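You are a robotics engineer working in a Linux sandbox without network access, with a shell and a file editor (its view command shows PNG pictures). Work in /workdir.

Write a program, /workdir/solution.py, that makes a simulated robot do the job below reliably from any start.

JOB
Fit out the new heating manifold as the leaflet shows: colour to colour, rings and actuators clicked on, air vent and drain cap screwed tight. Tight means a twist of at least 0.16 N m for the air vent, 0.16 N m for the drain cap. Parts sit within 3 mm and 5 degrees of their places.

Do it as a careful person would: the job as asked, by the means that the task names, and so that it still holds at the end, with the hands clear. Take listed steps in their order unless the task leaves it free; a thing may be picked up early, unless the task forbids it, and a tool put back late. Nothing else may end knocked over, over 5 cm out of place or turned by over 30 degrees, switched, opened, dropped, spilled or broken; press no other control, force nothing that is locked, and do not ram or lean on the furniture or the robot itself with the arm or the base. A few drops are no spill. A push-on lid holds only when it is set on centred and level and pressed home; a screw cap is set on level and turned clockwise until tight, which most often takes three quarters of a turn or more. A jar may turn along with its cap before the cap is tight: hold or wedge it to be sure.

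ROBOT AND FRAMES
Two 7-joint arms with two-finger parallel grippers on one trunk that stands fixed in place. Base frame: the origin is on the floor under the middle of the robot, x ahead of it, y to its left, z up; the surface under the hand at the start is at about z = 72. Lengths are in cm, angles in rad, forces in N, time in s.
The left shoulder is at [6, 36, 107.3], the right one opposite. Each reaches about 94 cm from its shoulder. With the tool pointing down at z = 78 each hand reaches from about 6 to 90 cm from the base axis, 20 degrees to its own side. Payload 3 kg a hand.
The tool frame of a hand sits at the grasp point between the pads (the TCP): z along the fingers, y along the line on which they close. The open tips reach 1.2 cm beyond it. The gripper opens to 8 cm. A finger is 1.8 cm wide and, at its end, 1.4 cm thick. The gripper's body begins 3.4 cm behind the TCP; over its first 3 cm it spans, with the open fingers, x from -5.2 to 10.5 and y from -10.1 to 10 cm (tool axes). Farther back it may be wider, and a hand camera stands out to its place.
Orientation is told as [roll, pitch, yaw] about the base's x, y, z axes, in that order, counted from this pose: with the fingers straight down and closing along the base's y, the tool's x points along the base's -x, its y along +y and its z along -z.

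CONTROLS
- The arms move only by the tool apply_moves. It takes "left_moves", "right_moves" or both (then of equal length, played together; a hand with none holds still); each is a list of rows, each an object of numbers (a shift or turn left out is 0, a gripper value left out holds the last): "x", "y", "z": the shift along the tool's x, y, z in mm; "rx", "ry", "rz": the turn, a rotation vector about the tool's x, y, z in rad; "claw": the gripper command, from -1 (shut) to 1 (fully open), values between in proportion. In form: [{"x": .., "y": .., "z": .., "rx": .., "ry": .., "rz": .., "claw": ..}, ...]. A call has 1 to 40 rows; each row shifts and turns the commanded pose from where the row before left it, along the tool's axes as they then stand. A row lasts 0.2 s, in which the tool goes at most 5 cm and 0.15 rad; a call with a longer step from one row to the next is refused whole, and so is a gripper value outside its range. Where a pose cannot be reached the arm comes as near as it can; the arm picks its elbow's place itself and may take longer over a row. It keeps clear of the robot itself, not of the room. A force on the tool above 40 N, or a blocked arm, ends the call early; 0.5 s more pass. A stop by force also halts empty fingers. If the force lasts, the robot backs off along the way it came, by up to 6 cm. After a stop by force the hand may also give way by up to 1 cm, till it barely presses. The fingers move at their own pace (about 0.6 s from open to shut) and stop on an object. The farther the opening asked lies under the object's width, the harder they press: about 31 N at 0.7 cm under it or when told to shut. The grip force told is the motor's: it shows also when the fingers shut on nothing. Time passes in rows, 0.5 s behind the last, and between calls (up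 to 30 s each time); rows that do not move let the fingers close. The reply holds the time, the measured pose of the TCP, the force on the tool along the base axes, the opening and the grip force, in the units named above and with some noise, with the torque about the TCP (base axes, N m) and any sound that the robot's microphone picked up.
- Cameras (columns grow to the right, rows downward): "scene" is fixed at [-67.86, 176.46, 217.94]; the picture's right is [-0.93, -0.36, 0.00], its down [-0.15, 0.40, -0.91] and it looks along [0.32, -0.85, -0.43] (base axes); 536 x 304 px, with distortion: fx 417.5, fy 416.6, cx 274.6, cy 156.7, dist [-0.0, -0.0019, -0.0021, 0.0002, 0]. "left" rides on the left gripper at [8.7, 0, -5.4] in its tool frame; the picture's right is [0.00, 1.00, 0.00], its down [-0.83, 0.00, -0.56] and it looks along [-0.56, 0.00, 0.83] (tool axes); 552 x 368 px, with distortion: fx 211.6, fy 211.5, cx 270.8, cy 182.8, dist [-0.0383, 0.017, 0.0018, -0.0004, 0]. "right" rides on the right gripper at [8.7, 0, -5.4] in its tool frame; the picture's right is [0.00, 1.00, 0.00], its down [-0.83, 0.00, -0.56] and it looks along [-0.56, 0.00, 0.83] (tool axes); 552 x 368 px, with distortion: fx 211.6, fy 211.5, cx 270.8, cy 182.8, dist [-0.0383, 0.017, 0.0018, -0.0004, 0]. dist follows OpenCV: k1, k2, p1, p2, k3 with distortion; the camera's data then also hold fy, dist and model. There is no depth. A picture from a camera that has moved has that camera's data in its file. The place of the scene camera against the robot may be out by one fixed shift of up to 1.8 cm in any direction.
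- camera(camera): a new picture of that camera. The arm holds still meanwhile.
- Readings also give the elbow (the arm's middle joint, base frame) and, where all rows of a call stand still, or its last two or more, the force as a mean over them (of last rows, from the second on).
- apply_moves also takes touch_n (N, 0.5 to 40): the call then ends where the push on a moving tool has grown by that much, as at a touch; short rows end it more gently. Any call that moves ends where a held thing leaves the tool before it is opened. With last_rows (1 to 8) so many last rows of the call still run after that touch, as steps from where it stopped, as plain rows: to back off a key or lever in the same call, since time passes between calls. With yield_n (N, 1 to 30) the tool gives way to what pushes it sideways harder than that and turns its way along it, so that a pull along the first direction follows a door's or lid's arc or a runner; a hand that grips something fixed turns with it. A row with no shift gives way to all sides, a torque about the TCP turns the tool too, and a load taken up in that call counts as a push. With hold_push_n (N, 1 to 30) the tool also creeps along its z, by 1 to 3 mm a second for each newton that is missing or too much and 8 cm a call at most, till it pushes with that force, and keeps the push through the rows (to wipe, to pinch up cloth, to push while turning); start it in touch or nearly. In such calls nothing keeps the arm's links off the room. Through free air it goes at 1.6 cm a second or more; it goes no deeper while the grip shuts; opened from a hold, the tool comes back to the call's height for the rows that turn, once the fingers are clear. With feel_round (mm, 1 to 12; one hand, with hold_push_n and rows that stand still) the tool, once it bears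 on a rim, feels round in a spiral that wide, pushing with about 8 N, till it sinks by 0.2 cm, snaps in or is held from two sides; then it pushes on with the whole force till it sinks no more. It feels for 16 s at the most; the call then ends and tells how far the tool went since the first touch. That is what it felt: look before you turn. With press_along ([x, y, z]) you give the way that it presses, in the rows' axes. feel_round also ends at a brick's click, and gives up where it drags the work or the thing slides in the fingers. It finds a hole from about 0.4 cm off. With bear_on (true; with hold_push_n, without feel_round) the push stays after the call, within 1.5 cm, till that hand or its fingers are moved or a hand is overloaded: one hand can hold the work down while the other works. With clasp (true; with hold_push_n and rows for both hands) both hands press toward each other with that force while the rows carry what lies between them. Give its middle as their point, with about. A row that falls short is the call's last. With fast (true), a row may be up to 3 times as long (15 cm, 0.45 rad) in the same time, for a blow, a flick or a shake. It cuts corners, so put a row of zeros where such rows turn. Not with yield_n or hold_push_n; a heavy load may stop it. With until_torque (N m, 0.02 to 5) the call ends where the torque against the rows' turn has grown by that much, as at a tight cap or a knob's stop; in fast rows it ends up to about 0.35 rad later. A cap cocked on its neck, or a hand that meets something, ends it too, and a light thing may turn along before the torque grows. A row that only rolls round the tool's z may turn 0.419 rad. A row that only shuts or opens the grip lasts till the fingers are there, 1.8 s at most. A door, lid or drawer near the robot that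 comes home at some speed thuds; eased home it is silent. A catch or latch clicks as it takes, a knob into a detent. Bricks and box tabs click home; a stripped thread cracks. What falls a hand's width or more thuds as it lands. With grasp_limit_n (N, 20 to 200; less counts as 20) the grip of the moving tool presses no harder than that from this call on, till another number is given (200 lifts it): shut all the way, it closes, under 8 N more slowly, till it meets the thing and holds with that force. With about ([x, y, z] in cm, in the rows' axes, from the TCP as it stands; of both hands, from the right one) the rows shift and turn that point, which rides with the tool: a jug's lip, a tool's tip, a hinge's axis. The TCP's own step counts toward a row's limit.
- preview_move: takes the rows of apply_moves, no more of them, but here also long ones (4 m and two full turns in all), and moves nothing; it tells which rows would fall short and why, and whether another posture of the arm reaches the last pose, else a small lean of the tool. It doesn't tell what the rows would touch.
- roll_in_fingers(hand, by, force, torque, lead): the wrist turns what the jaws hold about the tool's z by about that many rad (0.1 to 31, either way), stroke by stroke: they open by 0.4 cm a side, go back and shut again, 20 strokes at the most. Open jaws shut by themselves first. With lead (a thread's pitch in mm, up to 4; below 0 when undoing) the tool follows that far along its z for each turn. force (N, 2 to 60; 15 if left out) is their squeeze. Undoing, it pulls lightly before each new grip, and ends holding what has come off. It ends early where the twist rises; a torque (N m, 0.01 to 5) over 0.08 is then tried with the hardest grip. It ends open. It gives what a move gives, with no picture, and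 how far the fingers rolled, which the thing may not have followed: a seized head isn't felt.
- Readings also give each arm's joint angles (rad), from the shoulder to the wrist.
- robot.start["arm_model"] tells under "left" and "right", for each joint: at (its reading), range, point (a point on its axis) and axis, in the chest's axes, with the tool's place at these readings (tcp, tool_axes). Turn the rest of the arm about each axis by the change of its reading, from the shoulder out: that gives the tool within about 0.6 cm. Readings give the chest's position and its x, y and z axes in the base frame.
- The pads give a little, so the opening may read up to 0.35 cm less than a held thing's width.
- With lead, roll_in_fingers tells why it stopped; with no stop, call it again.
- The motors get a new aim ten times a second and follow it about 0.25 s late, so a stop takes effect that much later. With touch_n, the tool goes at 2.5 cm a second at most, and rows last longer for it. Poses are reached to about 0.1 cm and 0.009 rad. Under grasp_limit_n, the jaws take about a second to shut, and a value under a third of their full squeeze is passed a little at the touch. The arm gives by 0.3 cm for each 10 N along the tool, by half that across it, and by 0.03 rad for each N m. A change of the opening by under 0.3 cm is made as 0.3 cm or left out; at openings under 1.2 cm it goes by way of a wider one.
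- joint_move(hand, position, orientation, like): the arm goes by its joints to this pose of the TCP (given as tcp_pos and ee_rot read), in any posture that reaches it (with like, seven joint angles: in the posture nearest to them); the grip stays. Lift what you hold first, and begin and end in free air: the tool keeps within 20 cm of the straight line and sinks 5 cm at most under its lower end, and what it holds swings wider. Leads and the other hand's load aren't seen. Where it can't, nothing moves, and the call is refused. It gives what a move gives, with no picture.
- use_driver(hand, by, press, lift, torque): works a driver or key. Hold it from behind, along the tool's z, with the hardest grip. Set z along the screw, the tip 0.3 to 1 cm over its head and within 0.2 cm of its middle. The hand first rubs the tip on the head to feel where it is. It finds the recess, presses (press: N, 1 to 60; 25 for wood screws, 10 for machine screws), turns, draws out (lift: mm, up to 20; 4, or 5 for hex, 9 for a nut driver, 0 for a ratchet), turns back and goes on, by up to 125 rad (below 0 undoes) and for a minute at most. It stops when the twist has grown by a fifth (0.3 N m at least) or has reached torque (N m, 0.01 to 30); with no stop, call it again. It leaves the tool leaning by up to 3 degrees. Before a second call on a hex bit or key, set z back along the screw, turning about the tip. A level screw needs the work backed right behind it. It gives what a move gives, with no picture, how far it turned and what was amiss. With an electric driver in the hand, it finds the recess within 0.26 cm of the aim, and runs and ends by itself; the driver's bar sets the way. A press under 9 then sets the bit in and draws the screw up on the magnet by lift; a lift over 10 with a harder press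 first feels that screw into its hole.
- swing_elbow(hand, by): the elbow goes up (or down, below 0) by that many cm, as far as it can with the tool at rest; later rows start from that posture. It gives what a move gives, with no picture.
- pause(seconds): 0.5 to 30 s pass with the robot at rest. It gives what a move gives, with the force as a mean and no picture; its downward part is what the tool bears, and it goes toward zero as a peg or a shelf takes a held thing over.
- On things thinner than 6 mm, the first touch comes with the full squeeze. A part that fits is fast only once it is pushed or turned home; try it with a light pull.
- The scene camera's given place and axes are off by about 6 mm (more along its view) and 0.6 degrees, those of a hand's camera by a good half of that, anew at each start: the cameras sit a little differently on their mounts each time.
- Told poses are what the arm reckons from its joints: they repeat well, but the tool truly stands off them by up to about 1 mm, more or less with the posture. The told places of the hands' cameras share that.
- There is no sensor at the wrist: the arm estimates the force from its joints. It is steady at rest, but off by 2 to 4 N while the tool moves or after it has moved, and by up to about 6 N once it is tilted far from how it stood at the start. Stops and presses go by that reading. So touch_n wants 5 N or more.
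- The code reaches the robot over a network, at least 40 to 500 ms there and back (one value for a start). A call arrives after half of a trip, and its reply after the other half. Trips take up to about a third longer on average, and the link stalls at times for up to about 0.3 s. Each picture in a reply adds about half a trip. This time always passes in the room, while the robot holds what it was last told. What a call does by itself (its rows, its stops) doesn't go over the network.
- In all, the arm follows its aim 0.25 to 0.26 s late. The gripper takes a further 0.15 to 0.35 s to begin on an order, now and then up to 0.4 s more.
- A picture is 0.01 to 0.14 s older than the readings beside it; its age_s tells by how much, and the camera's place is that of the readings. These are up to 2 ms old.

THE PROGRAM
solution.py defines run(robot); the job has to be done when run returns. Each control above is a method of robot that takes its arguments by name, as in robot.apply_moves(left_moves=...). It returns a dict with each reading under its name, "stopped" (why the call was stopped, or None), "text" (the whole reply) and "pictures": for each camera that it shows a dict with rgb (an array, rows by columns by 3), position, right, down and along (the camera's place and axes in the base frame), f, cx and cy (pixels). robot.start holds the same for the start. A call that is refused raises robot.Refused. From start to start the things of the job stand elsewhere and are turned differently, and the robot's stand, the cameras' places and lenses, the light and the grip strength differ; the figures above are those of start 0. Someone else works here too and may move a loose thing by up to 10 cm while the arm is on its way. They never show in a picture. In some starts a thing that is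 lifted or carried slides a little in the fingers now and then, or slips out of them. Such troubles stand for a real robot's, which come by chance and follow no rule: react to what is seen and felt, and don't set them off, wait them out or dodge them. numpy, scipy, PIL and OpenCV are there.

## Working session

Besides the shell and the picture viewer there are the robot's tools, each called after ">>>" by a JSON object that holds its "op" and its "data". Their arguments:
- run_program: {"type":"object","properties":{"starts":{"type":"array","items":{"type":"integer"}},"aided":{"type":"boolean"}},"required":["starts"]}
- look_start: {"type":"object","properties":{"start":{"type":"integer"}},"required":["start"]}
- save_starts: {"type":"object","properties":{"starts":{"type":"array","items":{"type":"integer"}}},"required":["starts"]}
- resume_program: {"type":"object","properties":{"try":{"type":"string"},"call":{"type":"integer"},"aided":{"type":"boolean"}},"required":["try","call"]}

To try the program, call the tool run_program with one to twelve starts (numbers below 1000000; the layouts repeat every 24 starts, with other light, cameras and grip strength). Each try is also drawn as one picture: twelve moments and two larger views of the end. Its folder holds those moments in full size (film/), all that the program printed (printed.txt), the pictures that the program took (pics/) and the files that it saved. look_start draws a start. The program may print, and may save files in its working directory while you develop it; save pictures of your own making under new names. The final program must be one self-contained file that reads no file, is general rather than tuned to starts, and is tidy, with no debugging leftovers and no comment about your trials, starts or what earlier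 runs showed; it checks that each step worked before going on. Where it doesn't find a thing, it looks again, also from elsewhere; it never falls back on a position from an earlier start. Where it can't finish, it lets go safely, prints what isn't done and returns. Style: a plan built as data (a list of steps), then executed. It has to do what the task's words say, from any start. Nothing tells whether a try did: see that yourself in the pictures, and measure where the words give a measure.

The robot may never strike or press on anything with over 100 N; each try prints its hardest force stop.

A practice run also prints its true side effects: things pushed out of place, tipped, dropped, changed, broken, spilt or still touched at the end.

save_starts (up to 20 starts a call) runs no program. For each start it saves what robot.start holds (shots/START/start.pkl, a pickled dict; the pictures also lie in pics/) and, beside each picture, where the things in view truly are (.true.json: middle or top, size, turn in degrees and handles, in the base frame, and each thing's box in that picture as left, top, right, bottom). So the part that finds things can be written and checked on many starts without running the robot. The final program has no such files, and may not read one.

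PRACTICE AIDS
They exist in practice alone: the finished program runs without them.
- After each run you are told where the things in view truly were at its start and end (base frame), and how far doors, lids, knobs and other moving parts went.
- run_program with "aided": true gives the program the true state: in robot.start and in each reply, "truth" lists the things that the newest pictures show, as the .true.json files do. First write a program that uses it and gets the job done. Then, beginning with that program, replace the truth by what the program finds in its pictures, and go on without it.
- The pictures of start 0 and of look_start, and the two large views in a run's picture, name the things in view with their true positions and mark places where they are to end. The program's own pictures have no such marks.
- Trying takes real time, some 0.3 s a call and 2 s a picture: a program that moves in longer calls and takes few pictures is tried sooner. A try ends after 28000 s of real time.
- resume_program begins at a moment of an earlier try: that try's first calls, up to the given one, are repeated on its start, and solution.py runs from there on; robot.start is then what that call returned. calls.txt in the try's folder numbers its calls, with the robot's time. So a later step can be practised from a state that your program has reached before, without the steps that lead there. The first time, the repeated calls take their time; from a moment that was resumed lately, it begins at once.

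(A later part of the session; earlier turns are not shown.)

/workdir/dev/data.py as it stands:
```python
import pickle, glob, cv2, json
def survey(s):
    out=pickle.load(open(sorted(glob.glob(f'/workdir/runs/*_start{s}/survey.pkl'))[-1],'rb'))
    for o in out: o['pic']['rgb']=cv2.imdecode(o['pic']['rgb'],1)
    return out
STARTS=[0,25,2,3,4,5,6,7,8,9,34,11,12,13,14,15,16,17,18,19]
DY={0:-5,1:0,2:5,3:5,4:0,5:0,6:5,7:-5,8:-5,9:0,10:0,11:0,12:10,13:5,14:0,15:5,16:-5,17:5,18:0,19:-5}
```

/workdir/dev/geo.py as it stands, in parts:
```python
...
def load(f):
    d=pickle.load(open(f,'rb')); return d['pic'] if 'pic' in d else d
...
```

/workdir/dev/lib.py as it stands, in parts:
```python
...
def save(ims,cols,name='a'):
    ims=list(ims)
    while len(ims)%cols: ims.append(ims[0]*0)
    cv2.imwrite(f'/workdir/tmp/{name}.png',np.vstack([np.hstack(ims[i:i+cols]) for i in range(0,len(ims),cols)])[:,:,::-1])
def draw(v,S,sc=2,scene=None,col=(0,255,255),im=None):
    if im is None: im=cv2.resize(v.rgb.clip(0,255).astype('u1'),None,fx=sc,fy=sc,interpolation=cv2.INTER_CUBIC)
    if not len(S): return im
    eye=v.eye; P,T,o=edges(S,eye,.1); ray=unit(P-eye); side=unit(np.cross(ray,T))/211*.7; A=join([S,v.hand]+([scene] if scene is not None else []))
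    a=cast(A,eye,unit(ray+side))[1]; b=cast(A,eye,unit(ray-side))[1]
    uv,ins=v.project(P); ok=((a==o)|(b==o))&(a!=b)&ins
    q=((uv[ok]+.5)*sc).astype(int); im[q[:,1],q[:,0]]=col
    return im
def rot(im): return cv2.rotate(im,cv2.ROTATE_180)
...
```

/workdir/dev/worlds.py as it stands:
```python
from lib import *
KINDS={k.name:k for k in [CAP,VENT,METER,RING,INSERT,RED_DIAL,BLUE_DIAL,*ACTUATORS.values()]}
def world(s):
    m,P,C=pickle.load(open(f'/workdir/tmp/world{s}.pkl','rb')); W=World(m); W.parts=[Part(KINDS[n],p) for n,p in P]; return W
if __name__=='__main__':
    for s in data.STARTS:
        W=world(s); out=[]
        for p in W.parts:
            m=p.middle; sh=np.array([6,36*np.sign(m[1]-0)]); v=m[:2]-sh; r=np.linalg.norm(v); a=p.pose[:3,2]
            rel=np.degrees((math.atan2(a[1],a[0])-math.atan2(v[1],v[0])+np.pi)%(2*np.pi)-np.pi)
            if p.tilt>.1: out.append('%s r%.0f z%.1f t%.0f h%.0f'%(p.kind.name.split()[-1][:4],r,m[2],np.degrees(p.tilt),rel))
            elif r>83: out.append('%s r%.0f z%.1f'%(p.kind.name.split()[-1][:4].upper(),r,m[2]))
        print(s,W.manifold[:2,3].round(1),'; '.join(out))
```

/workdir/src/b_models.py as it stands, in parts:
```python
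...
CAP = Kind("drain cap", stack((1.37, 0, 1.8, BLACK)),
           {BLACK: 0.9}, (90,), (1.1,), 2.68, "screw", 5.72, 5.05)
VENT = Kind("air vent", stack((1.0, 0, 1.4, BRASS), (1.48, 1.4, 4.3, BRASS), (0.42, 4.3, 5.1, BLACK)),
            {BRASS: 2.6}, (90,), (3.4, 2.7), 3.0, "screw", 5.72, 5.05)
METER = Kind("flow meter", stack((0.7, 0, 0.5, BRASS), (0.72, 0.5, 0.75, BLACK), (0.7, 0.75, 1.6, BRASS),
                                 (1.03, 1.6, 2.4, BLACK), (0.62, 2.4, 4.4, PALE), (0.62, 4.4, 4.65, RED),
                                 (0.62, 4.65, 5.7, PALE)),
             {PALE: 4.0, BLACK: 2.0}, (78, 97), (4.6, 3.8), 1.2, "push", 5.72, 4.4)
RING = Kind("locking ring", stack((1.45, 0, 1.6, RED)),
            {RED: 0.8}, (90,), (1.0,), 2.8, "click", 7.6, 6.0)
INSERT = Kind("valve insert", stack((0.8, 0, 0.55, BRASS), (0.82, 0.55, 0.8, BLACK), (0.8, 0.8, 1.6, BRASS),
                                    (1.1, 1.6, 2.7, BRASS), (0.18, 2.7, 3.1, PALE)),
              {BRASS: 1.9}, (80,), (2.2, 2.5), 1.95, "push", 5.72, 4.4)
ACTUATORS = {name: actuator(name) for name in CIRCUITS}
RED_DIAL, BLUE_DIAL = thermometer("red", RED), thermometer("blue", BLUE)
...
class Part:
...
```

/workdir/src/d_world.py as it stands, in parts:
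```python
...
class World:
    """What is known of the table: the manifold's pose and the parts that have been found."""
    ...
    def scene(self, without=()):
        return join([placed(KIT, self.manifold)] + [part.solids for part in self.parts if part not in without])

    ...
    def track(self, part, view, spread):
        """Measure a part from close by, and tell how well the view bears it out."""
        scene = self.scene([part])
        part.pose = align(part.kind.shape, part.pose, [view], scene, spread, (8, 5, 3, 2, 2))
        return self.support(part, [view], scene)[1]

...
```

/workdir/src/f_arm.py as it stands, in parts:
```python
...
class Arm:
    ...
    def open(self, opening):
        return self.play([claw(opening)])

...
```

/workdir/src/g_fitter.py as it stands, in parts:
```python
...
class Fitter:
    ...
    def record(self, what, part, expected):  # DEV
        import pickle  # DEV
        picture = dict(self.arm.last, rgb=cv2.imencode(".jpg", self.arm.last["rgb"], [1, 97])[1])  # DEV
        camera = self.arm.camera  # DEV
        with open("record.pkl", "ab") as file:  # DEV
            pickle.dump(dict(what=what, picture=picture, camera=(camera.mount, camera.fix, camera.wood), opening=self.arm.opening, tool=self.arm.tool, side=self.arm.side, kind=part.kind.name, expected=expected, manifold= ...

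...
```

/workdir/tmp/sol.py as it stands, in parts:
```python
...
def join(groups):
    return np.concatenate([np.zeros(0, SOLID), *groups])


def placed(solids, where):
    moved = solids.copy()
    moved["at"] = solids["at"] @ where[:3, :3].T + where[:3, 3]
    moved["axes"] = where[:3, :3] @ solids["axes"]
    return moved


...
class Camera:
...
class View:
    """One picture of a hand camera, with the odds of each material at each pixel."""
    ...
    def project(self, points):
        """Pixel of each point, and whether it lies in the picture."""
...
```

View /workdir/runs/015_start4/film.png

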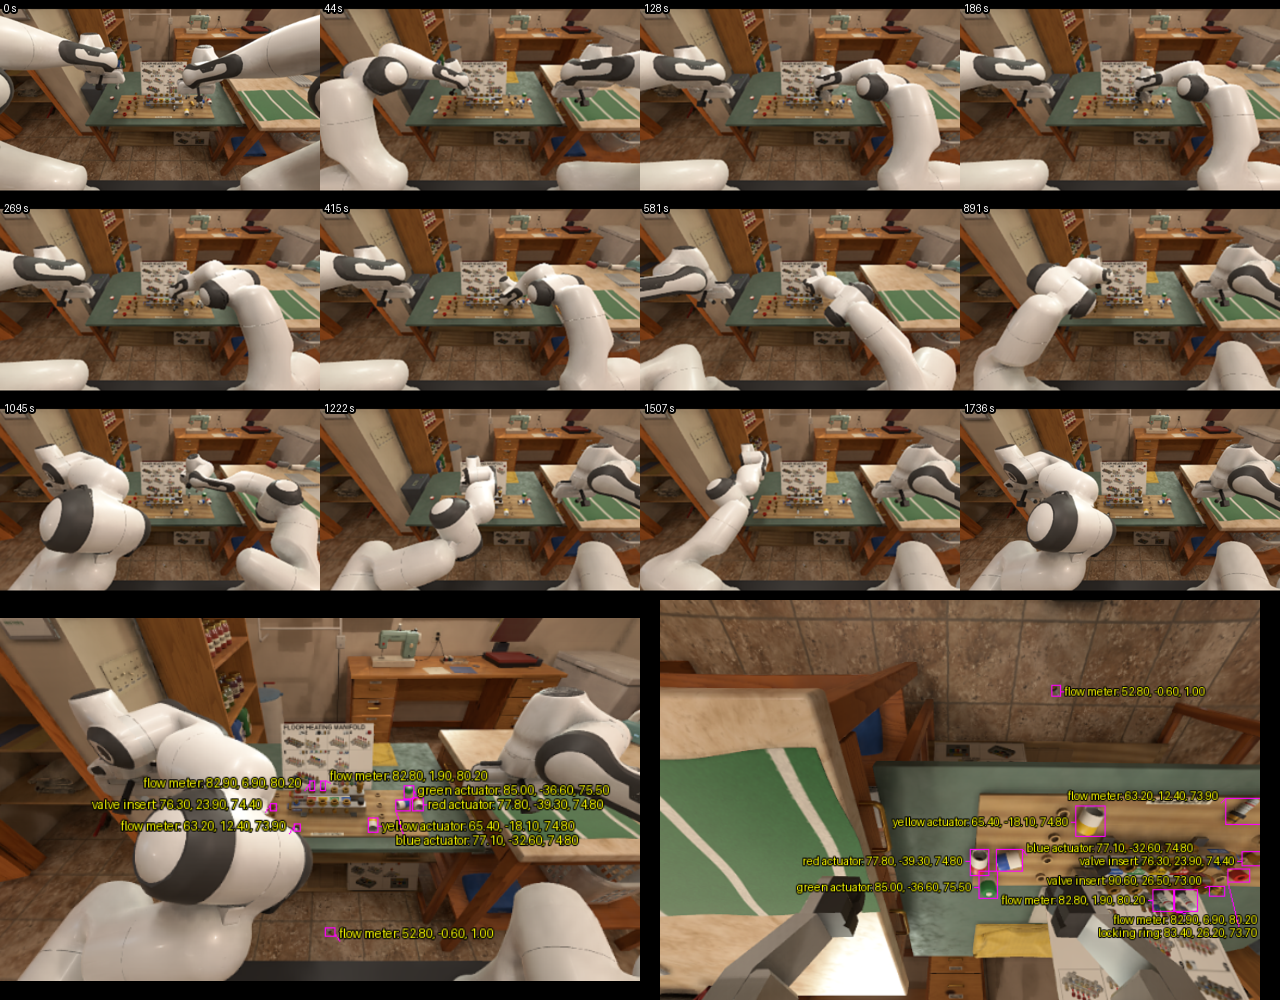

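```bash
cd /workdir && sed -n 150,290p runs/015_start4/calls.txt | awk '{printf "%s:%s:%s  ", $1,$2,substr($4,1,4)} END {print ""}'; ls runs/015_start4/pics | head -80 | tr '\n' ' '; cat dev/build.sh; cat dev/t5.py
```

```text
150:375.3:appl  151:378.9:appl  152:380.0:appl  153:381.3:appl  154:382.5:appl  155:384.2:appl  156:390.0:appl  157:391.6:appl  158:394.6:appl  159:395.1:came  160:396.5:prev  161:397.0:prev  162:403.2:appl  163:403.7:came  164:405.1:appl  165:406.3:appl  166:409.7:appl  167:410.9:appl  168:412.1:appl  169:413.2:appl  170:415.3:appl  171:423.0:appl  172:424.1:appl  173:424.7:came  174:428.3:appl  175:430.5:appl  176:432.1:appl  177:440.2:appl  178:440.7:prev  179:441.1:prev  180:449.2:appl  181:449.7:came  182:451.2:appl  183:454.8:appl  184:456.0:appl  185:457.3:appl  186:458.5:appl  187:460.1:appl  188:466.4:appl  189:466.9:came  190:470.6:appl  191:472.9:appl  192:474.9:appl  193:481.6:appl  194:482.1:prev  195:482.6:prev  196:489.2:appl  197:490.4:appl  198:490.9:came  199:492.3:appl  200:493.6:appl  201:494.8:appl  202:497.6:appl  203:498.7:appl  204:500.3:appl  205:504.8:appl  206:506.1:appl  207:506.6:came  208:508.2:appl  209:509.4:appl  210:510.6:appl  211:512.7:appl  212:516.8:appl  213:519.2:appl  214:523.4:appl  215:524.6:appl  216:525.8:appl  217:527.1:appl  218:528.7:appl  219:532.9:appl  220:534.9:appl  221:539.1:appl  222:540.4:appl  223:541.7:appl  224:542.9:appl  225:544.4:appl  226:548.7:appl  227:550.3:appl  228:554.4:appl  229:555.7:appl  230:556.8:appl  231:558.0:appl  232:559.6:appl  233:565.1:appl  234:567.1:appl  235:571.2:appl  236:572.5:appl  237:573.7:appl  238:574.9:appl  239:576.4:appl  240:580.6:appl  241:582.2:appl  242:586.4:appl  243:588.2:appl  244:592.4:appl  245:594.2:appl  246:598.4:appl  247:599.5:appl  248:600.7:appl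  249:601.9:appl  250:603.5:appl  251:607.7:appl  252:609.7:appl  253:614.3:appl  254:615.4:appl  255:616.7:appl  256:617.9:appl  257:619.5:appl  258:623.7:appl  259:625.3:appl  260:629.5:appl  261:630.6:appl  262:631.9:appl  263:633.5:appl  264:638.7:appl  265:640.3:appl  266:644.5:appl  267:645.7:appl  268:646.9:appl  269:648.1:appl  270:649.7:appl  271:655.0:appl  272:656.9:appl  273:659.8:appl  274:661.0:appl  275:661.5:came  276:668.1:appl  277:668.6:prev  278:669.1:prev  279:676.6:appl  280:677.8:appl  281:678.3:came  282:679.8:appl  283:680.9:appl  284:682.1:appl  285:684.2:appl  286:685.9:appl  287:690.2:appl  288:691.5:appl  289:692.0:came  290:693.8:appl  
000_left.json 000_left.png 000_right.json 000_right.png 000_scene.json 000_scene.png 003_right.json 003_right.png 006_right.json 006_right.png 009_right.json 009_right.png 011_right.json 011_right.png 014_right.json 014_right.png 016_right.json 016_right.png 019_right.json 019_right.png 023_left.json 023_left.png 026_left.json 026_left.png 029_left.json 029_left.png 031_left.json 031_left.png 034_left.json 034_left.png 036_left.json 036_left.png 039_left.json 039_left.png 046_right.json 046_right.png 056_right.json 056_right.png 192_right.json 192_right.png 196_right.json 196_right.png 207_right.json 207_right.png 216_left.json 216_left.png 225_left.json 225_left.png 234_right.json 234_right.png 244_right.json 244_right.png 317_right.json 317_right.png 323_left.json 323_left.png 332_left.json 332_left.png 346_left.json 346_left.png 353_right.json 353_right.png 366_right.json 366_right.png 372_right.json 372_right.png 374_right.json 374_right.png 376_right.json 376_right.png 378_right.json 378_right.png 380_right.json 380_right.png 382_right.json 382_right.png 384_right.json 384_right.png 388_left.json 388_left.png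 # dev build keeps the DEV lines; "final" strips them
cd /workdir
if [ "$1" = final ]; then cat src/[a-z]_*.py | grep -v '# DEV$' | python3 -c "import sys,re; print(re.sub(r'\n{4,}','\n\n\n',sys.stdin.read()),end='')" > solution.py; else cat src/[a-z]_*.py > solution.py; fi
python3 -c "import ast;ast.parse(open('/workdir/solution.py').read())" && wc -l solution.py
from worlds import *
PORTS=[y for y,_ in CIRCUITS.values()]
PLAN=[(CAP,RETURN,STUD),(VENT,SUPPLY,STUD)]+[(k,x,y) for k,x in ((METER,SUPPLY),(RING,SUPPLY),(INSERT,RETURN)) for y in PORTS]+[(ACTUATORS[n],RETURN,y) for n,(y,_) in CIRCUITS.items()]+[(RED_DIAL,SUPPLY,WELL),(BLUE_DIAL,RETURN,WELL)]
def lean(T): return np.degrees(np.arccos(np.clip(-T[2,2],-1,1)))
def sim(s,verbose):
    W=world(s); n=0; t0=time.time(); notes=[]
    for kind,x,y in PLAN:
        seat=pose(W.point(x,y,kind.seat))
        for k in range(6):
            P=Planner(W); t=P.next_transfer([p for p in W.parts if p.kind is kind and not p.fitted],seat)
            if t is None: notes.append('NONE '+kind.name); break
            G=t.grips.tools[0]; n+=1
            line='%s %s %s c%.1f pick l%.0f sp%.1f place l%.0f sp%.1f roll %.1f w%.1f z%.1f'%(t.part.kind.name,t.side[0],'SEAT' if t.to_seat else 'to %s t%.0f'%(t.target[:2,3].round(),np.degrees(Part(kind,t.target).tilt)),t.cost,lean(t.pick),posture(t.side,t.pick)[1],lean(t.place),posture(t.side,t.place)[1],posture(t.side,t.place)[2],t.grips.width,G[2,3])
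            if verbose: print('  ',line)
            elif (t.to_seat and t.cost>5) or t.part.kind is not kind or Part(kind,t.target).tilt>.1 or t.cost>10: notes.append(line)
            t.part.pose=t.target; t.part.fitted=t.to_seat
            if t.to_seat: break
        else: notes.append('LOOP '+kind.name)
    print(s,'transfers',n,'%.0fs'%(time.time()-t0)); [print('    ',x) for x in notes]; sys.stdout.flush()
if __name__=='__main__':
    v=sys.argv[1]=='v'
    for s in map(int,sys.argv[1+v:]): sim(s,v)
```

```bash
cd /workdir && sed -n 345,372p runs/015_start4/calls.txt | tr '\n' ';'; cp solution.py tmp/solution_v2.py; cat > solution.py <<'E'
import numpy as np
def run(robot):
    s=robot.start
    print(s['text'][:1500])
    print({k:v for k,v in s.items() if 'joint' in k or 'elbow' in k})
    print(s.get('arm_model'))
    r=robot.apply_moves(right_moves=[{}]); print(r['text'][:1200])
E
python3 - <<'E'
import pickle
s=pickle.load(open('/workdir/shots/0/start.pkl','rb'))
import pprint; pprint.pprint(s['arm_model'],width=200)
E
```

```text
345 801.5 s camera;346 806.1 s apply_moves;347 806.6 s camera;348 809.8 s apply_moves;349 810.3 s camera;350 812.9 s apply_moves;351 813.4 s camera;352 817.3 s apply_moves;353 817.7 s camera;354 822.5 s apply_moves;355 822.9 s camera;356 832.9 s apply_moves;357 836.4 s apply_moves;358 836.9 s camera;359 841.0 s apply_moves;360 841.6 s camera;361 846.2 s apply_moves;362 846.8 s camera;363 849.2 s apply_moves;364 849.7 s camera;365 851.5 s apply_moves;366 852.0 s camera;367 857.1 s apply_moves;368 857.6 s camera;369 862.4 s apply_moves;370 862.8 s camera;371 867.3 s apply_moves;372 869.9 s apply_moves;{'left': {'at': [0.14259, -0.31049, 0.13858, 2.50315, 0.05219, 0.94841, 0.244],
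          'axis': [[0.0, 0.0, -1.0], [0.1421, 0.9898, 0.0], [0.3024, -0.0434, -0.9522], [0.2709, 0.9617, 0.0422], [-0.7875, 0.1962, 0.5843], [0.2417, 0.9704, -0.0001], [0.0016, -0.0003, 1.0]],
          'point': [[6.0, 36.0, 0.0], [6.0, 36.0, 0.0], [-3.56, 37.37, 30.09], [3.98, 35.14, 32.59], [38.79, 26.02, 16.83], [38.79, 26.02, 16.83], [47.31, 23.9, 6.12]],
          'range': [[-2.86234, 2.86234], [-1.72788, 1.72788], [-2.86234, 2.86234], [0.10472, 3.03687], [-2.86234, 2.86234], [-0.57596, 3.12414], [-3.64774, 2.07694]],
          'slides': [False, False, False, False, False, False, False],
          'tcp': [47.3, 23.9, -3.88],
          'tool_axes': [[-1.0, 0.0002, 0.0016], [0.0002, 1.0, 0.0003], [-0.0016, 0.0003, -1.0]]},
 'right': {'at': [0.11711, 0.01257, 0.08273, 2.06909, -0.00105, 1.05994, 0.20089],
           'axis': [[0.0, 0.0, 1.0], [-0.1168, 0.9932, 0.0], [0.0125, 0.0015, 0.9999], [-0.1985, 0.9801, 0.001], [0.8549, 0.1737, -0.4889], [-0.199, 0.98, 0.0001], [0.0, 0.0001, -1.0]],
           'point': [[6.0, -36.0, 0.0], [6.0, -36.0, 0.0], [6.39, -35.95, 31.6], [14.48, -34.32, 31.49], [51.26, -26.85, 19.92], [51.26, -26.85, 19.92], [59.89, -25.1, 9.22]],
           'range': [[-2.86234, 2.86234], [-1.72788, 1.72788], [-2.86234, 2.86234], [0.10472, 3.03687], [-2.86234, 2.86234], [-0.57596, 3.12414], [-3.64774, 2.07694]],
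           'slides': [False, False, False, False, False, False, False],
           'tcp': [59.89, -25.1, -0.78],
           'tool_axes': [[-1.0, 0.0004, 0.0], [0.0004, 1.0, 0.0001], [0.0, 0.0001, -1.0]]}}
```

```bash
cd /workdir && paste <(grep camera runs/015_start4/calls.txt) <(ls runs/015_start4/pics | grep png | grep -v ^000 | sort -n) | sed -n 14,36p; sed -n 300,332p runs/015_start4/calls.txt | tr '\n' ';'
```

```text
30 65.7 s camera	039_left.png
35 108.4 s camera	046_right.png
43 124.1 s camera	056_right.png
159 395.1 s camera	192_right.png
163 403.7 s camera	196_right.png
173 424.7 s camera	207_right.png
181 449.7 s camera	216_left.png
189 466.9 s camera	225_left.png
198 490.9 s camera	234_right.png
207 506.6 s camera	244_right.png
275 661.5 s camera	317_right.png
281 678.3 s camera	323_left.png
289 692.0 s camera	332_left.png
303 713.2 s camera	346_left.png
309 727.8 s camera	353_right.png
322 751.0 s camera	366_right.png
327 760.5 s camera	372_right.png
329 764.2 s camera	374_right.png
331 769.3 s camera	376_right.png
333 773.0 s camera	378_right.png
335 776.1 s camera	380_right.png
337 780.3 s camera	382_right.png
339 785.6 s camera	384_right.png
300 708.5 s apply_moves;301 711.5 s apply_moves;302 712.7 s apply_moves;303 713.2 s camera;304 719.5 s apply_moves;305 720.1 s preview_move;306 720.5 s preview_move;307 726.2 s apply_moves;308 727.4 s apply_moves;309 727.8 s camera;310 729.4 s apply_moves;311 730.5 s apply_moves;312 731.7 s apply_moves;313 734.2 s apply_moves;314 735.3 s apply_moves;315 736.6 s apply_moves;316 738.2 s apply_moves;317 742.8 s apply_moves;318 744.0 s apply_moves;319 745.3 s apply_moves;320 746.5 s apply_moves;321 750.5 s apply_moves;322 751.0 s camera;323 752.9 s apply_moves;324 754.5 s apply_moves;325 758.0 s apply_moves;326 760.0 s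 apply_moves;327 760.5 s camera;328 763.8 s apply_moves;329 764.2 s camera;330 768.8 s apply_moves;331 769.3 s camera;332 772.6 s apply_moves;
```

```bash
cd /workdir && cat > solution.py <<'E'
import numpy as np
def run(robot):
    s=robot.start
    print(s['text'][:1800])
    r=robot.apply_moves(right_moves=[{}]); print(r['text'][:300])
    print(robot.preview_move(right_moves=[{'x':-10}])['text'])
    print(robot.preview_move(right_moves=[{'x':-60}])['text'])
E
```

```text
(no output)
```

>>> {"op": "resume_program", "data": {"try": "015_start4", "call": 317}}

```text
start 4: the program ran to its end; ended at 745 s after 3 calls; force stops 0; side effects: hm meter is still touched; picture: runs/016_start4/film.png
truly, at the start (base frame, cm): valve insert middle [66.7, 23.3, 74.4], turned -15.0 degrees; flow meter middle [68.3, -8.7, 75.7], turned -13.0 degrees; valve insert middle [71.4, 23.0, 74.4], turned -90.0 degrees; flow meter middle [71.2, -31.9, 75.7], turned 68.0 degrees; valve insert middle [76.3, 23.9, 74.4], turned -45.0 degrees; flow meter middle [71.9, -28.0, 75.7], turned 176.0 degrees; valve insert middle [90.6, 26.5, 73.0], turned 96.0 degrees; flow meter middle [85.0, -23.0, 75.7], turned -90.0 degrees; blue thermometer middle [66.1, 38.5, 74.3], turned -139.0 degrees; red thermometer middle [83.5, 47.0, 73.4], turned 150.0 degrees; red actuator middle [77.7, -39.6, 74.8], turned 12.0 degrees; locking ring middle [63.8, 31.1, 73.7], turned 35.0 degrees; yellow actuator middle [65.4, -18.4, 74.8], turned 11.0 degrees; locking ring middle [71.4, 29.8, 73.7], turned -90.0 degrees; green actuator middle [85.0, -36.6, 75.5], turned -90.0 degrees; locking ring middle [78.2, 29.8, 73.7], turned -90.0 degrees
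truly, at the end (base frame, cm): valve insert middle [66.7, 23.3, 74.4], turned -15.0 degrees; flow meter middle [82.9, 6.9, 80.2], turned 15.0 degrees; valve insert middle [71.4, 23.0, 74.4], turned -90.0 degrees; flow meter middle [71.2, -31.9, 75.7], turned 68.0 degrees; valve insert middle [76.3, 23.9, 74.4], turned -46.0 degrees; flow meter middle [81.5, -2.3, 83.5], turned 168.0 degrees; valve insert middle [90.6, 26.5, 73.0], turned 96.0 degrees; flow meter middle [85.0, -23.0, 75.7], turned -90.0 degrees; blue thermometer middle [66.1, 38.5, 74.3], turned -139.0 degrees; red thermometer middle [83.5, 47.0, 73.4], turned 150.0 degrees; red actuator middle [77.7, -39.3, 74.8], turned 88.0 degrees; locking ring middle [63.8, 31.1, 73.7], turned 34.0 degrees; yellow actuator middle [65.4, -18.1, 74.8], turned 85.0 degrees; locking ring middle [71.4, 29.8, 73.7], turned -90.0 degrees; green actuator middle [85.0, -36.6, 75.5], turned -90.0 degrees; locking ring middle [78.2, 29.8, 73.7], turned -90.0 degrees
t: 742.8
left_tcp_pos: [44.94, 44.9, 105.01]
left_ee_rot: [0.0, -0.002, 0.0]
left_ft_force: [-1.0, -1.0, -2.0]
left_torque: [0.05, -0.05, 0.05]
left_gripper_width: 2.32
left_finger_force: 0.1
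left_joint angles: [-2.304, 0.77, 2.182, 2.527, -0.658, 1.206, 0.309]
left_elbow: [-1.39, 54.41, 133.3]
right_tcp_pos: [81.37, -2.52, 85.71]
right_ee_rot: [0.002, -0.394, 0.536]
right_ft_force: [2.2, -0.4, -0.6]
right_torque: [0.01, 0.04, 0.14]
right_gripper_width: 1.22
right_finger_force: 25.3
right_joint angles: [2.854, -1.656, -1.595, 1.15, -1.775, 1.143, 0.363]
right_elbow: [38.49, -36.98, 104.38]
right hand out of reach, approached as far as the arm can: row 15 (row 15: joint 1 at its end (1 is at the shoulder); short by 1.2 cm and 0.0 rad)
right joints allow a turn about the tool's z of: [1.571, -4.014]
chest position: [0.01, -0.0, 107.31]
chest axes: [[1.0, -0.0001, -0.0001], [0.0001, 1.0, 0.0], [0.0001, 0.0, 1.0]]
head pan, tilt: [0.009, 0.74]
t: 744.0
left_tcp_pos: [44.92, 44.9, 105.01]
left_ee_rot: [0.0, -0.002, 0.0]
left_ft_force: [-1.1, -1.0, -1.9]
left_mean force: [-1.06, -1.02, -1.92]
left_torque: [0.06, -0.05, 0.05]
left_gripper_width: 2.32
left_finger_force: 0.1
left_joint angles: [-2.304, 0.77, 2.182, 2.527, -0.658, 1.206, 0.309]
right hand would fall short: row 1 (row 1: joint 1 at its end (1 is at the shoulder); short by 1.0 cm and 0.0 rad; another posture of the arm reaches the last pose)
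right hand would fall short: row 1 (row 1: joint 1 at its end (1 is at the shoulder); short by 6.0 cm and 0.0 rad; no clear posture reaches the last pose from here)
```

```bash
cd /workdir; for s in 9 12 16 7 25; do echo == $s; grep -v '^$' runs/015_start$s/printed.txt | grep -v '^   ' | cut -c1-120 | uniq -c; done; grep -v '^$' runs/015_start25/printed.txt | head -64 | cut -c1-170
```

```text
== 9
      1 flow meter: things have moved near the flow meter
      1 locking ring: things have moved near the valve insert
      1 red actuator: the fingers did not close on the red actuator
== 12
      1 flow meter: things have moved near the flow meter
      1 red actuator: the arm did not get where it was sent: 
      1 yellow actuator: the hand met something on its way to the yellow actuator: stopped in row 7 (right hand): the arm was bl
      1 yellow actuator: the hand met something on its way to the yellow actuator: 
      1 yellow actuator: the arm did not get where it was sent: 
      1 blue actuator: the arm did not get where it was sent: 
== 16
      2 flow meter: things have moved near the flow meter
      1 locking ring: the part slipped out of the fingers
== 7
      2 flow meter: things have moved near the flow meter
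     12 flow meter: the arm did not get where it was sent: 
      1 Not done: flow meter, flow meter, locking ring, locking ring, locking ring, locking ring, valve insert, valve insert, va
== 25
      3 flow meter: things have moved near the flow meter
      4 flow meter: the arm did not get where it was sent: 
      1 flow meter: things have moved near the flow meter
      1 flow meter: the arm did not get where it was sent: 
      5 flow meter: things have moved near the flow meter
      1 flow meter: the arm did not get where it was sent: 
      3 flow meter: things have moved near the flow meter
      1 flow meter: the arm did not get where it was sent: 
      2 flow meter: things have moved near the flow meter
      1 flow meter: the arm did not get where it was sent: 
      1 Not done: flow meter, flow meter, flow meter, locking ring, locking ring, locking ring, locking ring, valve insert, valv
   survey [78.81 -0.51 72.9 ] missing []
   >> drain cap right [ 67.42 -23.22  73.8 ] seat 0.53 lean 7.5 7.5
   pick 0.73 shift [-0.02  0.    0.  ] tilt [0. 0. 0.]
   grip 2.69 of 2.68 off [ 0.01 -0.01 -0.07] F [-0.2  0.4  1.6]
   hold 0.91 shift [0.   0.03 0.03] tilt [0. 0.]
   manifold [ 0.01 -0.03  0.  ]
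   touch 5.48 [-0.03  0.08] F [0.4 1.7 1. ] 
   stroke 0 -0.07 T -0.12 F [-0.2  3.4  0. ] 2.69  
   stroke 1 -0.23 T -0.13 F [-0.2  0.9 -0.5] 2.69  
   stroke 2 -0.29 T -0.09 F [ 4.2 -1.2  0.8] 2.65  
   stroke 3 -0.32 T -0.15 F [ 1.7 -1.2  0.5] 2.69  
   stroke 4 -0.33 T -0.05 F [3.4 4.9 0.4] 2.69  
   stroke 5 -0.44 T -0.15 F [-0.3  2.2  1.8] 2.69  
   stroke 6 -0.55 T -0.14 F [-1.2 -1.2 -3.6] 2.73  
   stroke 7 -0.51 T -0.05 F [-1.3  0.8 -2. ] 2.69  
   stroke 8 -0.53 T 0.16 F [ 3.8 -0.7 -0.3] 2.65  
   stroke 9 -0.52 T -0.1 F [-0.6  1.  -1. ] 2.65 row 3 (right hand): the torque grew by the amount 
   stroke 10 -0.53 T -0.13 F [-0.2  1.5 -2.2] 2.65 row 3 (right hand): the torque grew by the amount 
   seated 0.88 proud -0.03
   >> air vent right [ 83.56 -30.69  74.38] [65.36  9.06 74.38] 7.47 lean 0.26 0.26
   pick 0.91 shift [-0.18  0.26  0.  ] tilt [ 0.   -0.04  0.  ]
   grip 5.19 of 5.1 off [-0.03 -0.07 -0.03] F [-0.4  0.7 -0.4]
   hold 0.91 shift [ 0.01 -0.18 -0.09] tilt [-0.01  0.01]
   down [ 0.04  0.09 -0.09]  F [-1.3  1.5 -0.4]
   >> air vent left [63.37  7.6  74.38] [63.32  7.52 72.9 ] 5.2 lean 45.0 45.0
   pick 0.89 shift [ 0.37 -0.14  0.  ] tilt [ 0.04 -0.05  0.  ]
   >> air vent left [63.74  7.46 74.38] [63.32  7.52 72.9 ] 5.2 lean 45.0 45.0
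   pick 0.92 shift [0.01 0.02 0.  ] tilt [0. 0. 0.]
   grip 3.0 of 3.0 off [0.01 0.01 0.  ] F [-1.3 -0.8  1.9]
   hold 0.62 shift [-0.12  0.1   0.11] tilt [0.   0.01]
   down [-0.01 -0.07  0.1 ]  F [-1.1 -3.   1.1]
   >> air vent right [63.32  7.44 75.45] seat 0.95 lean 15.0 15.0
   pick 0.92 shift [ 0.1  -0.14  0.  ] tilt [0. 0. 0.]
   grip 2.96 of 3.0 off [-0.02  0.02  0.03] F [0.6 0.1 0.6]
   hold 0.56 shift [-0.06 -0.13  0.05] tilt [0.01 0.02]
   manifold [0.03 0.01 0.  ]
   touch 5.79 [0.02 0.03] F [-1.2  0.7 -1.2] 
   felt 5.66 [-0.77 -0.32] 
   touch 5.66 [-0.77 -0.32] F [-0.1  2.1  0.4] 
   stroke 0 -0.05 T -0.14 F [ 4.2  6.5 -1.1] 2.92  
   stroke 1 -0.23 T -0.16 F [ 6.9  2.  -0.9] 3.0  
   stroke 2 -0.29 T -0.12 F [ 3.6  4.6 -0.9] 3.0  
   stroke 3 -0.25 T -0.11 F [2.7 5.  0. ] 3.0  
   stroke 4 -0.39 T -0.17 F [ 4.   4.9 -0.4] 3.0  
   stroke 5 -0.45 T -0.04 F [ 4.1  3.7 -0.9] 3.0  
   stroke 6 -0.44 T -0.05 F [-1.2  3.7 -0.1] 3.0  
   stroke 7 -0.54 T -0.11 F [ 5.1  2.9 -1.8] 3.0  
   stroke 8 -0.52 T 0.03 F [3.2 1.2 0.3] 2.96  
   stroke 9 -0.58 T -0.15 F [2.  2.8 0.2] 3.0 row 3 (right hand): the torque grew by the amount 
   stroke 10 -0.58 T -0.22 F [ 2.4  3.9 -0.6] 3.04 row 3 (right hand): the torque grew by the amount 
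   seated 0.54 proud 0.08
   >> flow meter right [ 85.03 -23.01  75.75] seat 2.18 lean 30.0 30.0
   pick 0.21 shift [-0.14 -0.09  0.  ] tilt [0. 0. 0.]
flow meter: things have moved near the flow meter
   survey [78.48 -0.81 72.9 ] missing []
   >> flow meter right [ 85.01 -23.05  75.75] seat 2.18 lean 30.0 30.0
   pick 0.19 shift [-0.12 -0.08  0.  ] tilt [0. 0. 0.]
flow meter: things have moved near the flow meter
   survey [78.48 -0.81 72.9 ] missing []
   >> flow meter right [ 71.4  -23.04  75.75] seat 2.18 lean 30.0 30.0
   pick 0.49 shift [-0.14 -0.13  0.  ] tilt [0. 0. 0.]
   gone flow meter [ 85.  -23.1  75.7] -0.5 3.2
flow meter: things have moved near the flow meter
   survey [78.48 -0.81 72.9 ] missing []
```

```bash
cd /workdir && python3 - <<'E'
import re,glob,collections
D=collections.defaultdict(lambda: collections.defaultdict(list))
for f in ['runs/014_start2/printed.txt']+sorted(glob.glob('runs/015_start*/printed.txt')):
    k=None
    for l in open(f):
        l=l.strip()
        if l.startswith('>>'): k=' '.join(l.split()[1:3]); k=k.split()[1] if 'actuator' in k or 'thermo' in k else k
        elif l.startswith('touch'): D[k]['touch'].append(l.split()[1])
        elif l.startswith('felt'): D[k]['touch'].append('F'+l.split()[1])
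        elif l.startswith('press'): D[k]['press'].append(l.split()[1]+('s' if 'snap' in l else ''))
        elif l.startswith('pick'): D[k]['pick'].append(l.split()[1])
        elif l.startswith('hold'): D[k]['hold'].append(l.split()[1])
        elif l.startswith('seated'): D[k]['seated'].append(l.split()[1]+'/'+l.split()[3])
for k in D:
    print(k)
    for w in D[k]: print('   ',w,' '.join(D[k][w]))
E
grep -v '^$' runs/015_start9/printed.txt | grep -B8 -A6 "did not close" | cut -c1-200;  grep -v '^$' runs/015_start12/printed.txt | grep -B3 -A2 "hand met" | cut -c1-260; grep -h gone runs/015*/printed.txt
```

```text
drain cap
    pick 0.77 0.75 0.83 0.73 0.84 0.81 0.79
    hold 0.92 0.85 0.95 0.91 0.92 0.92 0.85
    touch 5.56 5.76 F5.58 5.58 5.51 5.48 5.57 5.57 5.5
    seated 0.87/-0.03 0.81/-0.02 0.87/-0.05 0.88/-0.03 0.74/0.03 0.77/-0.04 0.81/0.01
air vent
    pick 0.88 0.87 0.92 0.93 0.88 0.64 0.88 0.91 0.89 0.92 0.92 0.94 0.9 0.89 0.92 0.88 0.93 0.9 0.92 0.93 0.9
    hold 0.68 0.9 0.22 0.93 0.89 0.43 0.91 0.62 0.56 0.92 0.36 0.55 0.89 0.58 0.44 0.69 0.72 0.64
    touch 5.84 F5.64 5.64 5.56 5.65 5.79 F5.66 5.66 5.63 5.61 5.94 F5.66 5.66
    seated 0.61/0.11 0.71/-0.05 0.52/0.07 0.54/0.08 0.74/0.06 0.51/0.08 0.69/0.05
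flow meter
    pick 0.61 0.57 0.56 0.71 0.52 0.6 0.41 0.64 0.59 0.57 0.29 0.51 0.31 0.5 0.41 0.21 0.19 0.49 0.69 0.64 0.63 0.66 0.17 0.53 0.64 0.67 0.21 0.25 0.21 0.44 0.55 0.19 0.24 0.27 0.54 0.21 0.2 0.46 0.68 0.65 0.49 0.51 0.52 0.36 0.39 0.58 0.61 0.59 0.61 0.61 0.63 0.67 0.59 0.67 0.67 0.65 0.34 0.73 0.33 0.7 0.67 0.59 0.5 0.35 0.63 0.6 0.48 0.49 0.71 0.64 0.69 0.33 0.66 0.52 0.65
    hold 0.26 0.32 0.3 0.25 0.26 0.21 0.35 0.32 0.28 0.31 0.33 0.26 0.34 0.32 0.36 0.38 0.49 0.19 0.34 0.33 0.33 0.22 0.42 0.51 0.23 0.47 0.4 0.43 0.39 0.37 0.4 0.41 0.5 0.27 0.29 0.48 0.44 0.43 0.45 0.46 0.45 0.38 0.41 0.42 0.45 0.22 0.29 0.27 0.26
    touch 4.55 4.5 4.45 4.51 4.42 4.44 4.43 4.46 4.48 4.41 4.4 4.43 4.5 4.51 4.58 4.45 4.41 4.69 5.56 4.53 4.41
    press 4.47 4.48 4.43 4.49 4.35 4.39 4.4 4.43 4.41 4.37 4.34 4.27 4.47 4.46 4.39 4.43 4.39 4.47 4.37 4.5 4.33
    seated 0.39/-0.07 0.31/-0.07 0.39/-0.05 0.38/-0.06 0.57/-0.11 0.41/-0.11 0.3/-0.03 0.26/-0.03 0.16/-0.07 0.26/-0.05 0.47/-0.07 0.43/-0.06 0.36/-0.07 0.31/-0.07 0.27/-0.28 0.26/-0.06 0.36/-0.1 0.33/-0.06 0.24/-0.12 0.33/-0.09 0.45/-0.05
locking ring
    pick 0.77 0.81 0.81 0.78 0.88 0.89 0.76 0.77 0.77 0.74 0.7 0.79 0.76 0.8 0.69 0.81 0.84 0.64 0.7 0.74 0.82 0.75 0.84
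    hold 0.75 0.76 0.78 0.75 0.85 0.79 0.69 0.73 0.7 0.7 0.8 0.69 0.85 0.71 0.84 0.62 0.67 0.65 0.84 0.62 0.8
    touch 6.11 6.11 6.19 6.21 6.09 6.13 6.12 6.27 6.15 6.13 6.04 6.15 6.36 6.14 6.1 6.2
    press 5.98s 5.99s 6.05s 6.05s 5.99s 5.98s 5.92s 6.0s 5.89s 5.97s 5.85s 5.95s 6.11s 6.02s 5.99s 6.04s
    seated 0.81/-0.07 0.77/-0.03 0.77/-0.06 0.87/-0.03 0.82/-0.07 0.77/-0.08 0.76/-0.08 0.73/-0.06 0.75/-0.02 0.82/0.0 0.85/-0.02 0.86/-0.02 0.74/-0.01 0.72/-0.01 0.85/-0.07 0.84/-0.06
valve insert
    pick 0.71 0.72 0.6 0.59 0.65 0.6 0.6 0.68 0.5 0.71 0.7 0.75 0.47 0.62 0.58 0.64 0.65 0.48 -0.9 0.81 0.76 0.64 0.56 0.65
    hold 0.6 0.35 0.6 0 0.33 0.53 0.56 0.56 0.32 0.63 0.38 0.37 0.56 0.61 0.88 0.56 0.41 0.32 0.29 0.35 0.83 0.55
    touch 5.15 5.33 5.29 5.23 4.99 5.16 5.74 F5.16 5.16 5.1 5.56 5.23 5.41 5.01 5.2 5.31 5.16 5.23
    press 4.17 4.39 4.42 4.38 4.25 4.31 4.29 4.28 4.48 4.32 4.4 4.29 4.33 4.49 4.36 4.33
    seated 0.13/-0.05 0.13/-0.14 0.19/-0.09 0.12/-0.13 0.11/-0.11 0.11/-0.13 0.2/-0.05 0.13/-0.1 0.12/0.0 0.12/-0.05 0.19/-0.1 0.18/-0.11 0.12/-0.13 0.11/-0.12 0.1/-0.06 0.13/-0.05
actuator
    pick 0.7 0.73 0.91 0.91 0.87 0.92 0.98 0.57 0.83 0.86 0.85 0.85 0.72 0.79 0.89 0.7 0.84 0.89 0.92 0.87 0.95 0.79 0.95 0.92 0.95 0.82 0.95 0.8 0.85
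    hold 0.77 0.63 0.58 0.31 0.79 0.49 0.53 0.58 0.71 0.36 0.51 0.71 0.45 0.39 0.74 0.73 0.79 0.36 0.72 0.44 0.68 0.47 0 0.56 0.26 0.28 0.72 0.68
    touch 5.22 5.21 5.24 5.25 5.19 5.23 6.05 F5.41 5.32 5.44 5.22 5.11 5.25 5.19 5.26 5.47 5.17 5.15
    press 5.08s 5.09s 5.06s 5.1s 5.02s 5.07s 5.32s 5.3s 5.06s 4.98s 5.1s 5.05s 5.1s 5.19s 5.02s 5.01s
    seated 0.78/-0.02 0.63/-0.02 0.63/-0.04 0.62/-0.04 0.8/-0.03 0.37/-0.03 0.54/0.07 0.77/0.12 0.56/-0.04 0.3/-0.03 0.8/-0.05 0.85/-0.04 0.8/-0.04 0.27/0.03 0.82/-0.09 0.8/-0.06
thermometer
    pick 0.82 0.76 0.81 0.79 0.8 0.77 0.61 0.73 0.75 0.74
    hold 0.52 0.5 0.56 0.44 0.52 0.44 0.49 0.39 0.46
    touch 4.5 4.46 4.63 4.58 4.39 4.53 4.54 4.52
    press 4.48 4.46 4.49 4.49 4.38 4.4 4.49 4.5
    seated 0.66/0.11 0.52/0.08 0.64/0.19 0.48/0.09 0.54/0.03 0.48/0.15 0.64/0.15 0.47/0.07
   hold 0.55 shift [ 0.09  0.15 -0.24] tilt [ 0.01 -0.01]
   manifold [0.03 0.03 0.  ]
   touch 5.23 [0.07 0.06] F [ 3.7  3.7 -1.5] 
   press 4.33 load [-0.1  0.2 23.6] sent [-0.42 -0.19 -2.5 ]  
   seated 0.13 proud -0.05
   >> red actuator right [ 79.77 -37.46  74.82] [65.38 13.66 74.79] 6.25 lean 0.26 0.26
   pick 0.92 shift [-0.1  -0.04  0.  ] tilt [0.02 0.   0.  ]
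   grip 3.76 of 5.2 off [ 0.03  0.02 -0.01] F [ 1.9  0.4 -0.4]
red actuator: the fingers did not close on the red actuator
   survey [78.82 -0.6  72.91] missing []
   >> red actuator right [ 66.03 -48.05  73.89] seat 4.26 lean 37.5 52.5
   pick 0.95 shift [-0.07 -0.05  0.  ] tilt [-0.01  0.    0.  ]
   grip 3.72 of 3.7 off [-0.02 -0.03  0.01] F [ 0.9  0.6 -0.1]
   hold 0 shift [0.05 0.09 0.04] tilt [-0.03 -0.02]
   manifold [0.03 0.05 0.01]
   seated 0.8 proud -0.03
   >> yellow actuator right [ 62.48 -27.28  74.76] seat 3.62 lean 45.0 45.0
   pick 0.86 shift [-0.08  0.    0.  ] tilt [-0.01  0.    0.  ]
yellow actuator: the hand met something on its way to the yellow actuator: stopped in row 7 (right hand): the arm was blocked; the commanded pose is now the measured one
   survey [78.73  9.4  72.88] missing []
   >> yellow actuator right [ 62.49 -27.31  74.76] seat 3.62 lean 45.0 45.0
   pick 0.85 shift [-0.1   0.02  0.  ] tilt [0. 0. 0.]
yellow actuator: the hand met something on its way to the yellow actuator: 
   survey [78.73  9.4  72.88] missing []
   >> yellow actuator right [ 62.49 -27.3   74.76] seat 3.62 lean 45.0 45.0
   gone green actuator [ 83.9 -26.4  74.8] -0.7 3.8
   gone flow meter [ 85.  -23.1  75.7] -0.5 3.2
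   gone yellow actuator [63.6 -8.7 74.8] -16.8 17.0
   gone red actuator [ 78.2 -36.6  75.5] -0.5 3.1
```

```bash
cd /workdir && cat runs/014_start2/printed.txt runs/015_start*/printed.txt | grep -v '^$' | grep -B4 -A2 "felt" | cut -c1-150
```

```text
   grip 3.0 of 3.0 off [ 0.01 -0.08  0.02] F [-2.9  0.8 -1.1]
   hold 0.68 shift [-0.1  -0.15  0.09] tilt [0.   0.04]
   manifold [-0.02  0.05  0.  ]
   touch 5.84 [-0.01 -0.11] F [-0.9 -2.6 -1.3] 
   felt 5.64 [-0.02 -0.04] stopped in row 8 (right hand): it sank and bears again, or is held from two sides; the commanded pose is now the measured o
   touch 5.64 [-0.02 -0.04] F [-1.4 -0.3 -0.3] 
   stroke 0 -0.05 T -0.2 F [4.3 2.4 2.5] 2.99  
--
   grip 2.73 of 2.68 off [-0.03 -0.02  0.02] F [ 1.5 -0.6  1.4]
   hold 0.85 shift [-0.01 -0.04  0.03] tilt [ 0.01 -0.01]
   manifold [-0.06  0.13  0.  ]
   touch 5.76 [-0.01  0.01] F [ 0.4 -1.2  0.8] 
   felt 5.58 [-0.02 -0.01] stopped in row 8 (right hand): it sank and bears again, or is held from two sides; the commanded pose is now the measured o
   touch 5.58 [-0.02 -0.02] F [1.7 0.  0.9] 
   stroke 0 -0.05 T -0.07 F [5.5 0.2 4.6] 2.73  
--
   grip 1.95 of 1.95 off [0.02 0.01 0.05] F [-0.4 -1.1 -1. ]
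   hold 0.56 shift [ 0.04 -0.09 -0.04] tilt [0.01 0.01]
   manifold [0.01 0.01 0.  ]
   touch 5.74 [0.04 0.03] F [-0.5 -2.1 -0.1] 
   felt 5.16 [0.01 0.  ] stopped in row 8 (left hand): it sank and bears again, or is held from two sides; the commanded pose is now the measured one
   touch 5.16 [0. 0.] F [-0.6 -0.5  0.7] 
   press 4.29 load [-0.5  0.2 19.9] sent [-0.37  0.15 -2.25]  
--
   manifold [ 0.24 -0.01  0.  ]
   hold 0.39 shift [0.   0.08 0.08] tilt [-0.01  0.  ]
   manifold [-0.01  0.02  0.  ]
   touch 6.05 [ 0.01 -0.01] F [-0.5 -2.3 -0.9] 
   felt 5.41 [-0.04  0.29] 
   touch 5.32 [-0.14  0.27] F [-8.8  1.   0.9] snap
   press 5.32 load [0. 0. 0.] sent [0. 0. 0.] snap stopped in row 3 (left hand): the force on the tool changed by as much as was asked; the commanded 
--
   grip 2.96 of 3.0 off [-0.02  0.02  0.03] F [0.6 0.1 0.6]
   hold 0.56 shift [-0.06 -0.13  0.05] tilt [0.01 0.02]
   manifold [0.03 0.01 0.  ]
   touch 5.79 [0.02 0.03] F [-1.2  0.7 -1.2] 
   felt 5.66 [-0.77 -0.32] 
   touch 5.66 [-0.77 -0.32] F [-0.1  2.1  0.4] 
   stroke 0 -0.05 T -0.14 F [ 4.2  6.5 -1.1] 2.92  
--
   grip 3.0 of 3.0 off [-0.03 -0.02  0.02] F [ 0.3 -0.1  1.6]
   hold 0.64 shift [-0.1  -0.1   0.09] tilt [0.01 0.05]
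   manifold [-0.08  0.13  0.  ]
   touch 5.94 [ 0.01 -0.05] F [ 2.  -0.8  1.8] 
   felt 5.66 [-0.02 -0.05] stopped in row 8 (right hand): it sank and bears again, or is held from two sides; the commanded pose is now the measured o
   touch 5.66 [-0.02 -0.05] F [2.7 0.5 2.2] 
   stroke 0 -0.05 T -0.04 F [8.8 1.9 0.4] 3.0  
```

```bash
cd /workdir && cat > dev/rec.py <<'E'
from lib import *
ALL=[CAP,VENT,METER,RING,INSERT,*ACTUATORS.values(),RED_DIAL,BLUE_DIAL]; KN={k.name:k for k in ALL}
def records(run):
    out=[]
    with open(f'/workdir/runs/{run}/record.pkl','rb') as f:
        while True:
            try: out.append(pickle.load(f))
            except EOFError: return out
def unpack(r):
    p=dict(r['picture'],rgb=cv2.imdecode(r['picture']['rgb'],1)); v=View(p,Camera(*r['camera']),r['opening'])
    W=World(r['manifold']); W.parts=[Part(KN[n],T,f) for n,T,f in r['others']]; part=Part(KN[r['kind']],r['expected']); W.parts.append(part)
    return v,W,part
def crop(v,W,part,sc=3,half=110,poses=()):
    im=draw(v,part.solids,sc,W.scene([part]))
    for T in poses: im=draw(v,placed(part.kind.shape,T),sc,W.scene([part]),(255,0,255),im)
    c=((v.project(part.middle)[0]+.5)*sc).astype(int); im=np.pad(im,((half,half),(half,half),(0,0)))
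    c=np.clip(c,0,np.array(im.shape[1::-1])-2*half)
    return rot(im[c[1]:c[1]+2*half,c[0]:c[0]+2*half])
E
python3 - <<'E'
import re,glob
for f in ['runs/014_start2/printed.txt']+sorted(glob.glob('runs/015_start*/printed.txt')):
    k=None;n=-1
    for l in open(f):
        l=l.strip()
        if l.startswith('>>'): k=' '.join(l.split()[1:4])+' '+l[l.index('lean'):]+(' seat' if 'seat' in l else '')
        if l.split()[:1] in (['hold'],['pick'],['seated']): n+=1
        if l.startswith('hold'):
            v=[float(x) for x in re.findall(r'-?\d+\.?\d*',l)]
            if max(map(abs,v[1:4]))>.25 or max(map(abs,v[4:]))>.07 or v[0]<.2: print(f[5:16],n,k,l)
E
```

```text
014_start2/ 10 flow meter right lean 30.0 30.0 seat hold 0.32 shift [0.07 0.04 0.01] tilt [-0.08 -0.03]
014_start2/ 43 valve insert left lean 30.0 30.0 hold 0 shift [ 0.1  -0.18 -0.45] tilt [ 0.01 -0.01]
015_start12 4 air vent right lean 0.26 0.26 hold 0.9 shift [-0.02 -0.17  0.18] tilt [-0.05  0.12]
015_start12 35 valve insert left lean 0.26 0.26 seat hold 0.53 shift [ 0.03 -0.11 -0.28] tilt [-0.01 -0.01]
015_start16 51 valve insert left lean 37.5 7.5 hold 0.61 shift [ 0.12  0.05 -0.09] tilt [-0.01 -0.11]
015_start16 72 blue actuator right lean 45.0 45.0 seat hold 0.47 shift [0.07 0.22 0.03] tilt [-0.05 -0.08]
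015_start25 27 flow meter left lean 15.0 15.0 seat hold 0.19 shift [ 0.11 -0.03 -0.03] tilt [-0.06  0.04]
015_start4/ 19 flow meter left lean 22.56 22.5 seat hold 0.23 shift [ 0.1  -0.12 -0.18] tilt [-0.06  0.09]
015_start4/ 24 flow meter left lean 0.56 7.5 hold 0.47 shift [ 0.08 -0.06 -0.28] tilt [0. 0.]
015_start4/ 40 flow meter left lean 0.56 7.5 hold 0.5 shift [ 0.05 -0.04 -0.26] tilt [0. 0.]
015_start9/ 52 valve insert left lean 27.5 52.5 hold 0.83 shift [ 0.    0.08 -0.42] tilt [0.01 0.02]
015_start9/ 58 red actuator right lean 37.5 52.5 seat hold 0 shift [0.05 0.09 0.04] tilt [-0.03 -0.02]
```

```bash
cd /workdir/dev && export OMP_NUM_THREADS=1 && cat > t7.py <<'E'
from rec import *
ims=[]
for run,n in [('015_start25',27),('015_start4',19),('015_start4',24),('015_start9',52),('015_start9',58),('015_start12',35),('015_start16',51),('015_start16',72)]:
    r=records(run)[n]; v,W,part=unpack(r); e=part.pose
    sh=W.track(part,v,(0.12,0.12,0.4,0.05,0.05,0.05)); T=part.pose; part.pose=e
    print(run,n,r['what'],r['kind'],round(sh,2)); ims.append(crop(v,W,part,3,160,[T]))
save(ims,4)
E
python3 t7.py
```

```text
015_start25 27 hold flow meter 0.18
015_start4 19 hold flow meter 0.23
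015_start4 24 hold flow meter 0.46
015_start9 52 hold valve insert 0.82
015_start9 58 hold red actuator 0
015_start12 35 hold valve insert 0.51
015_start16 51 hold valve insert 0.64
015_start16 72 hold blue actuator 0.45
```

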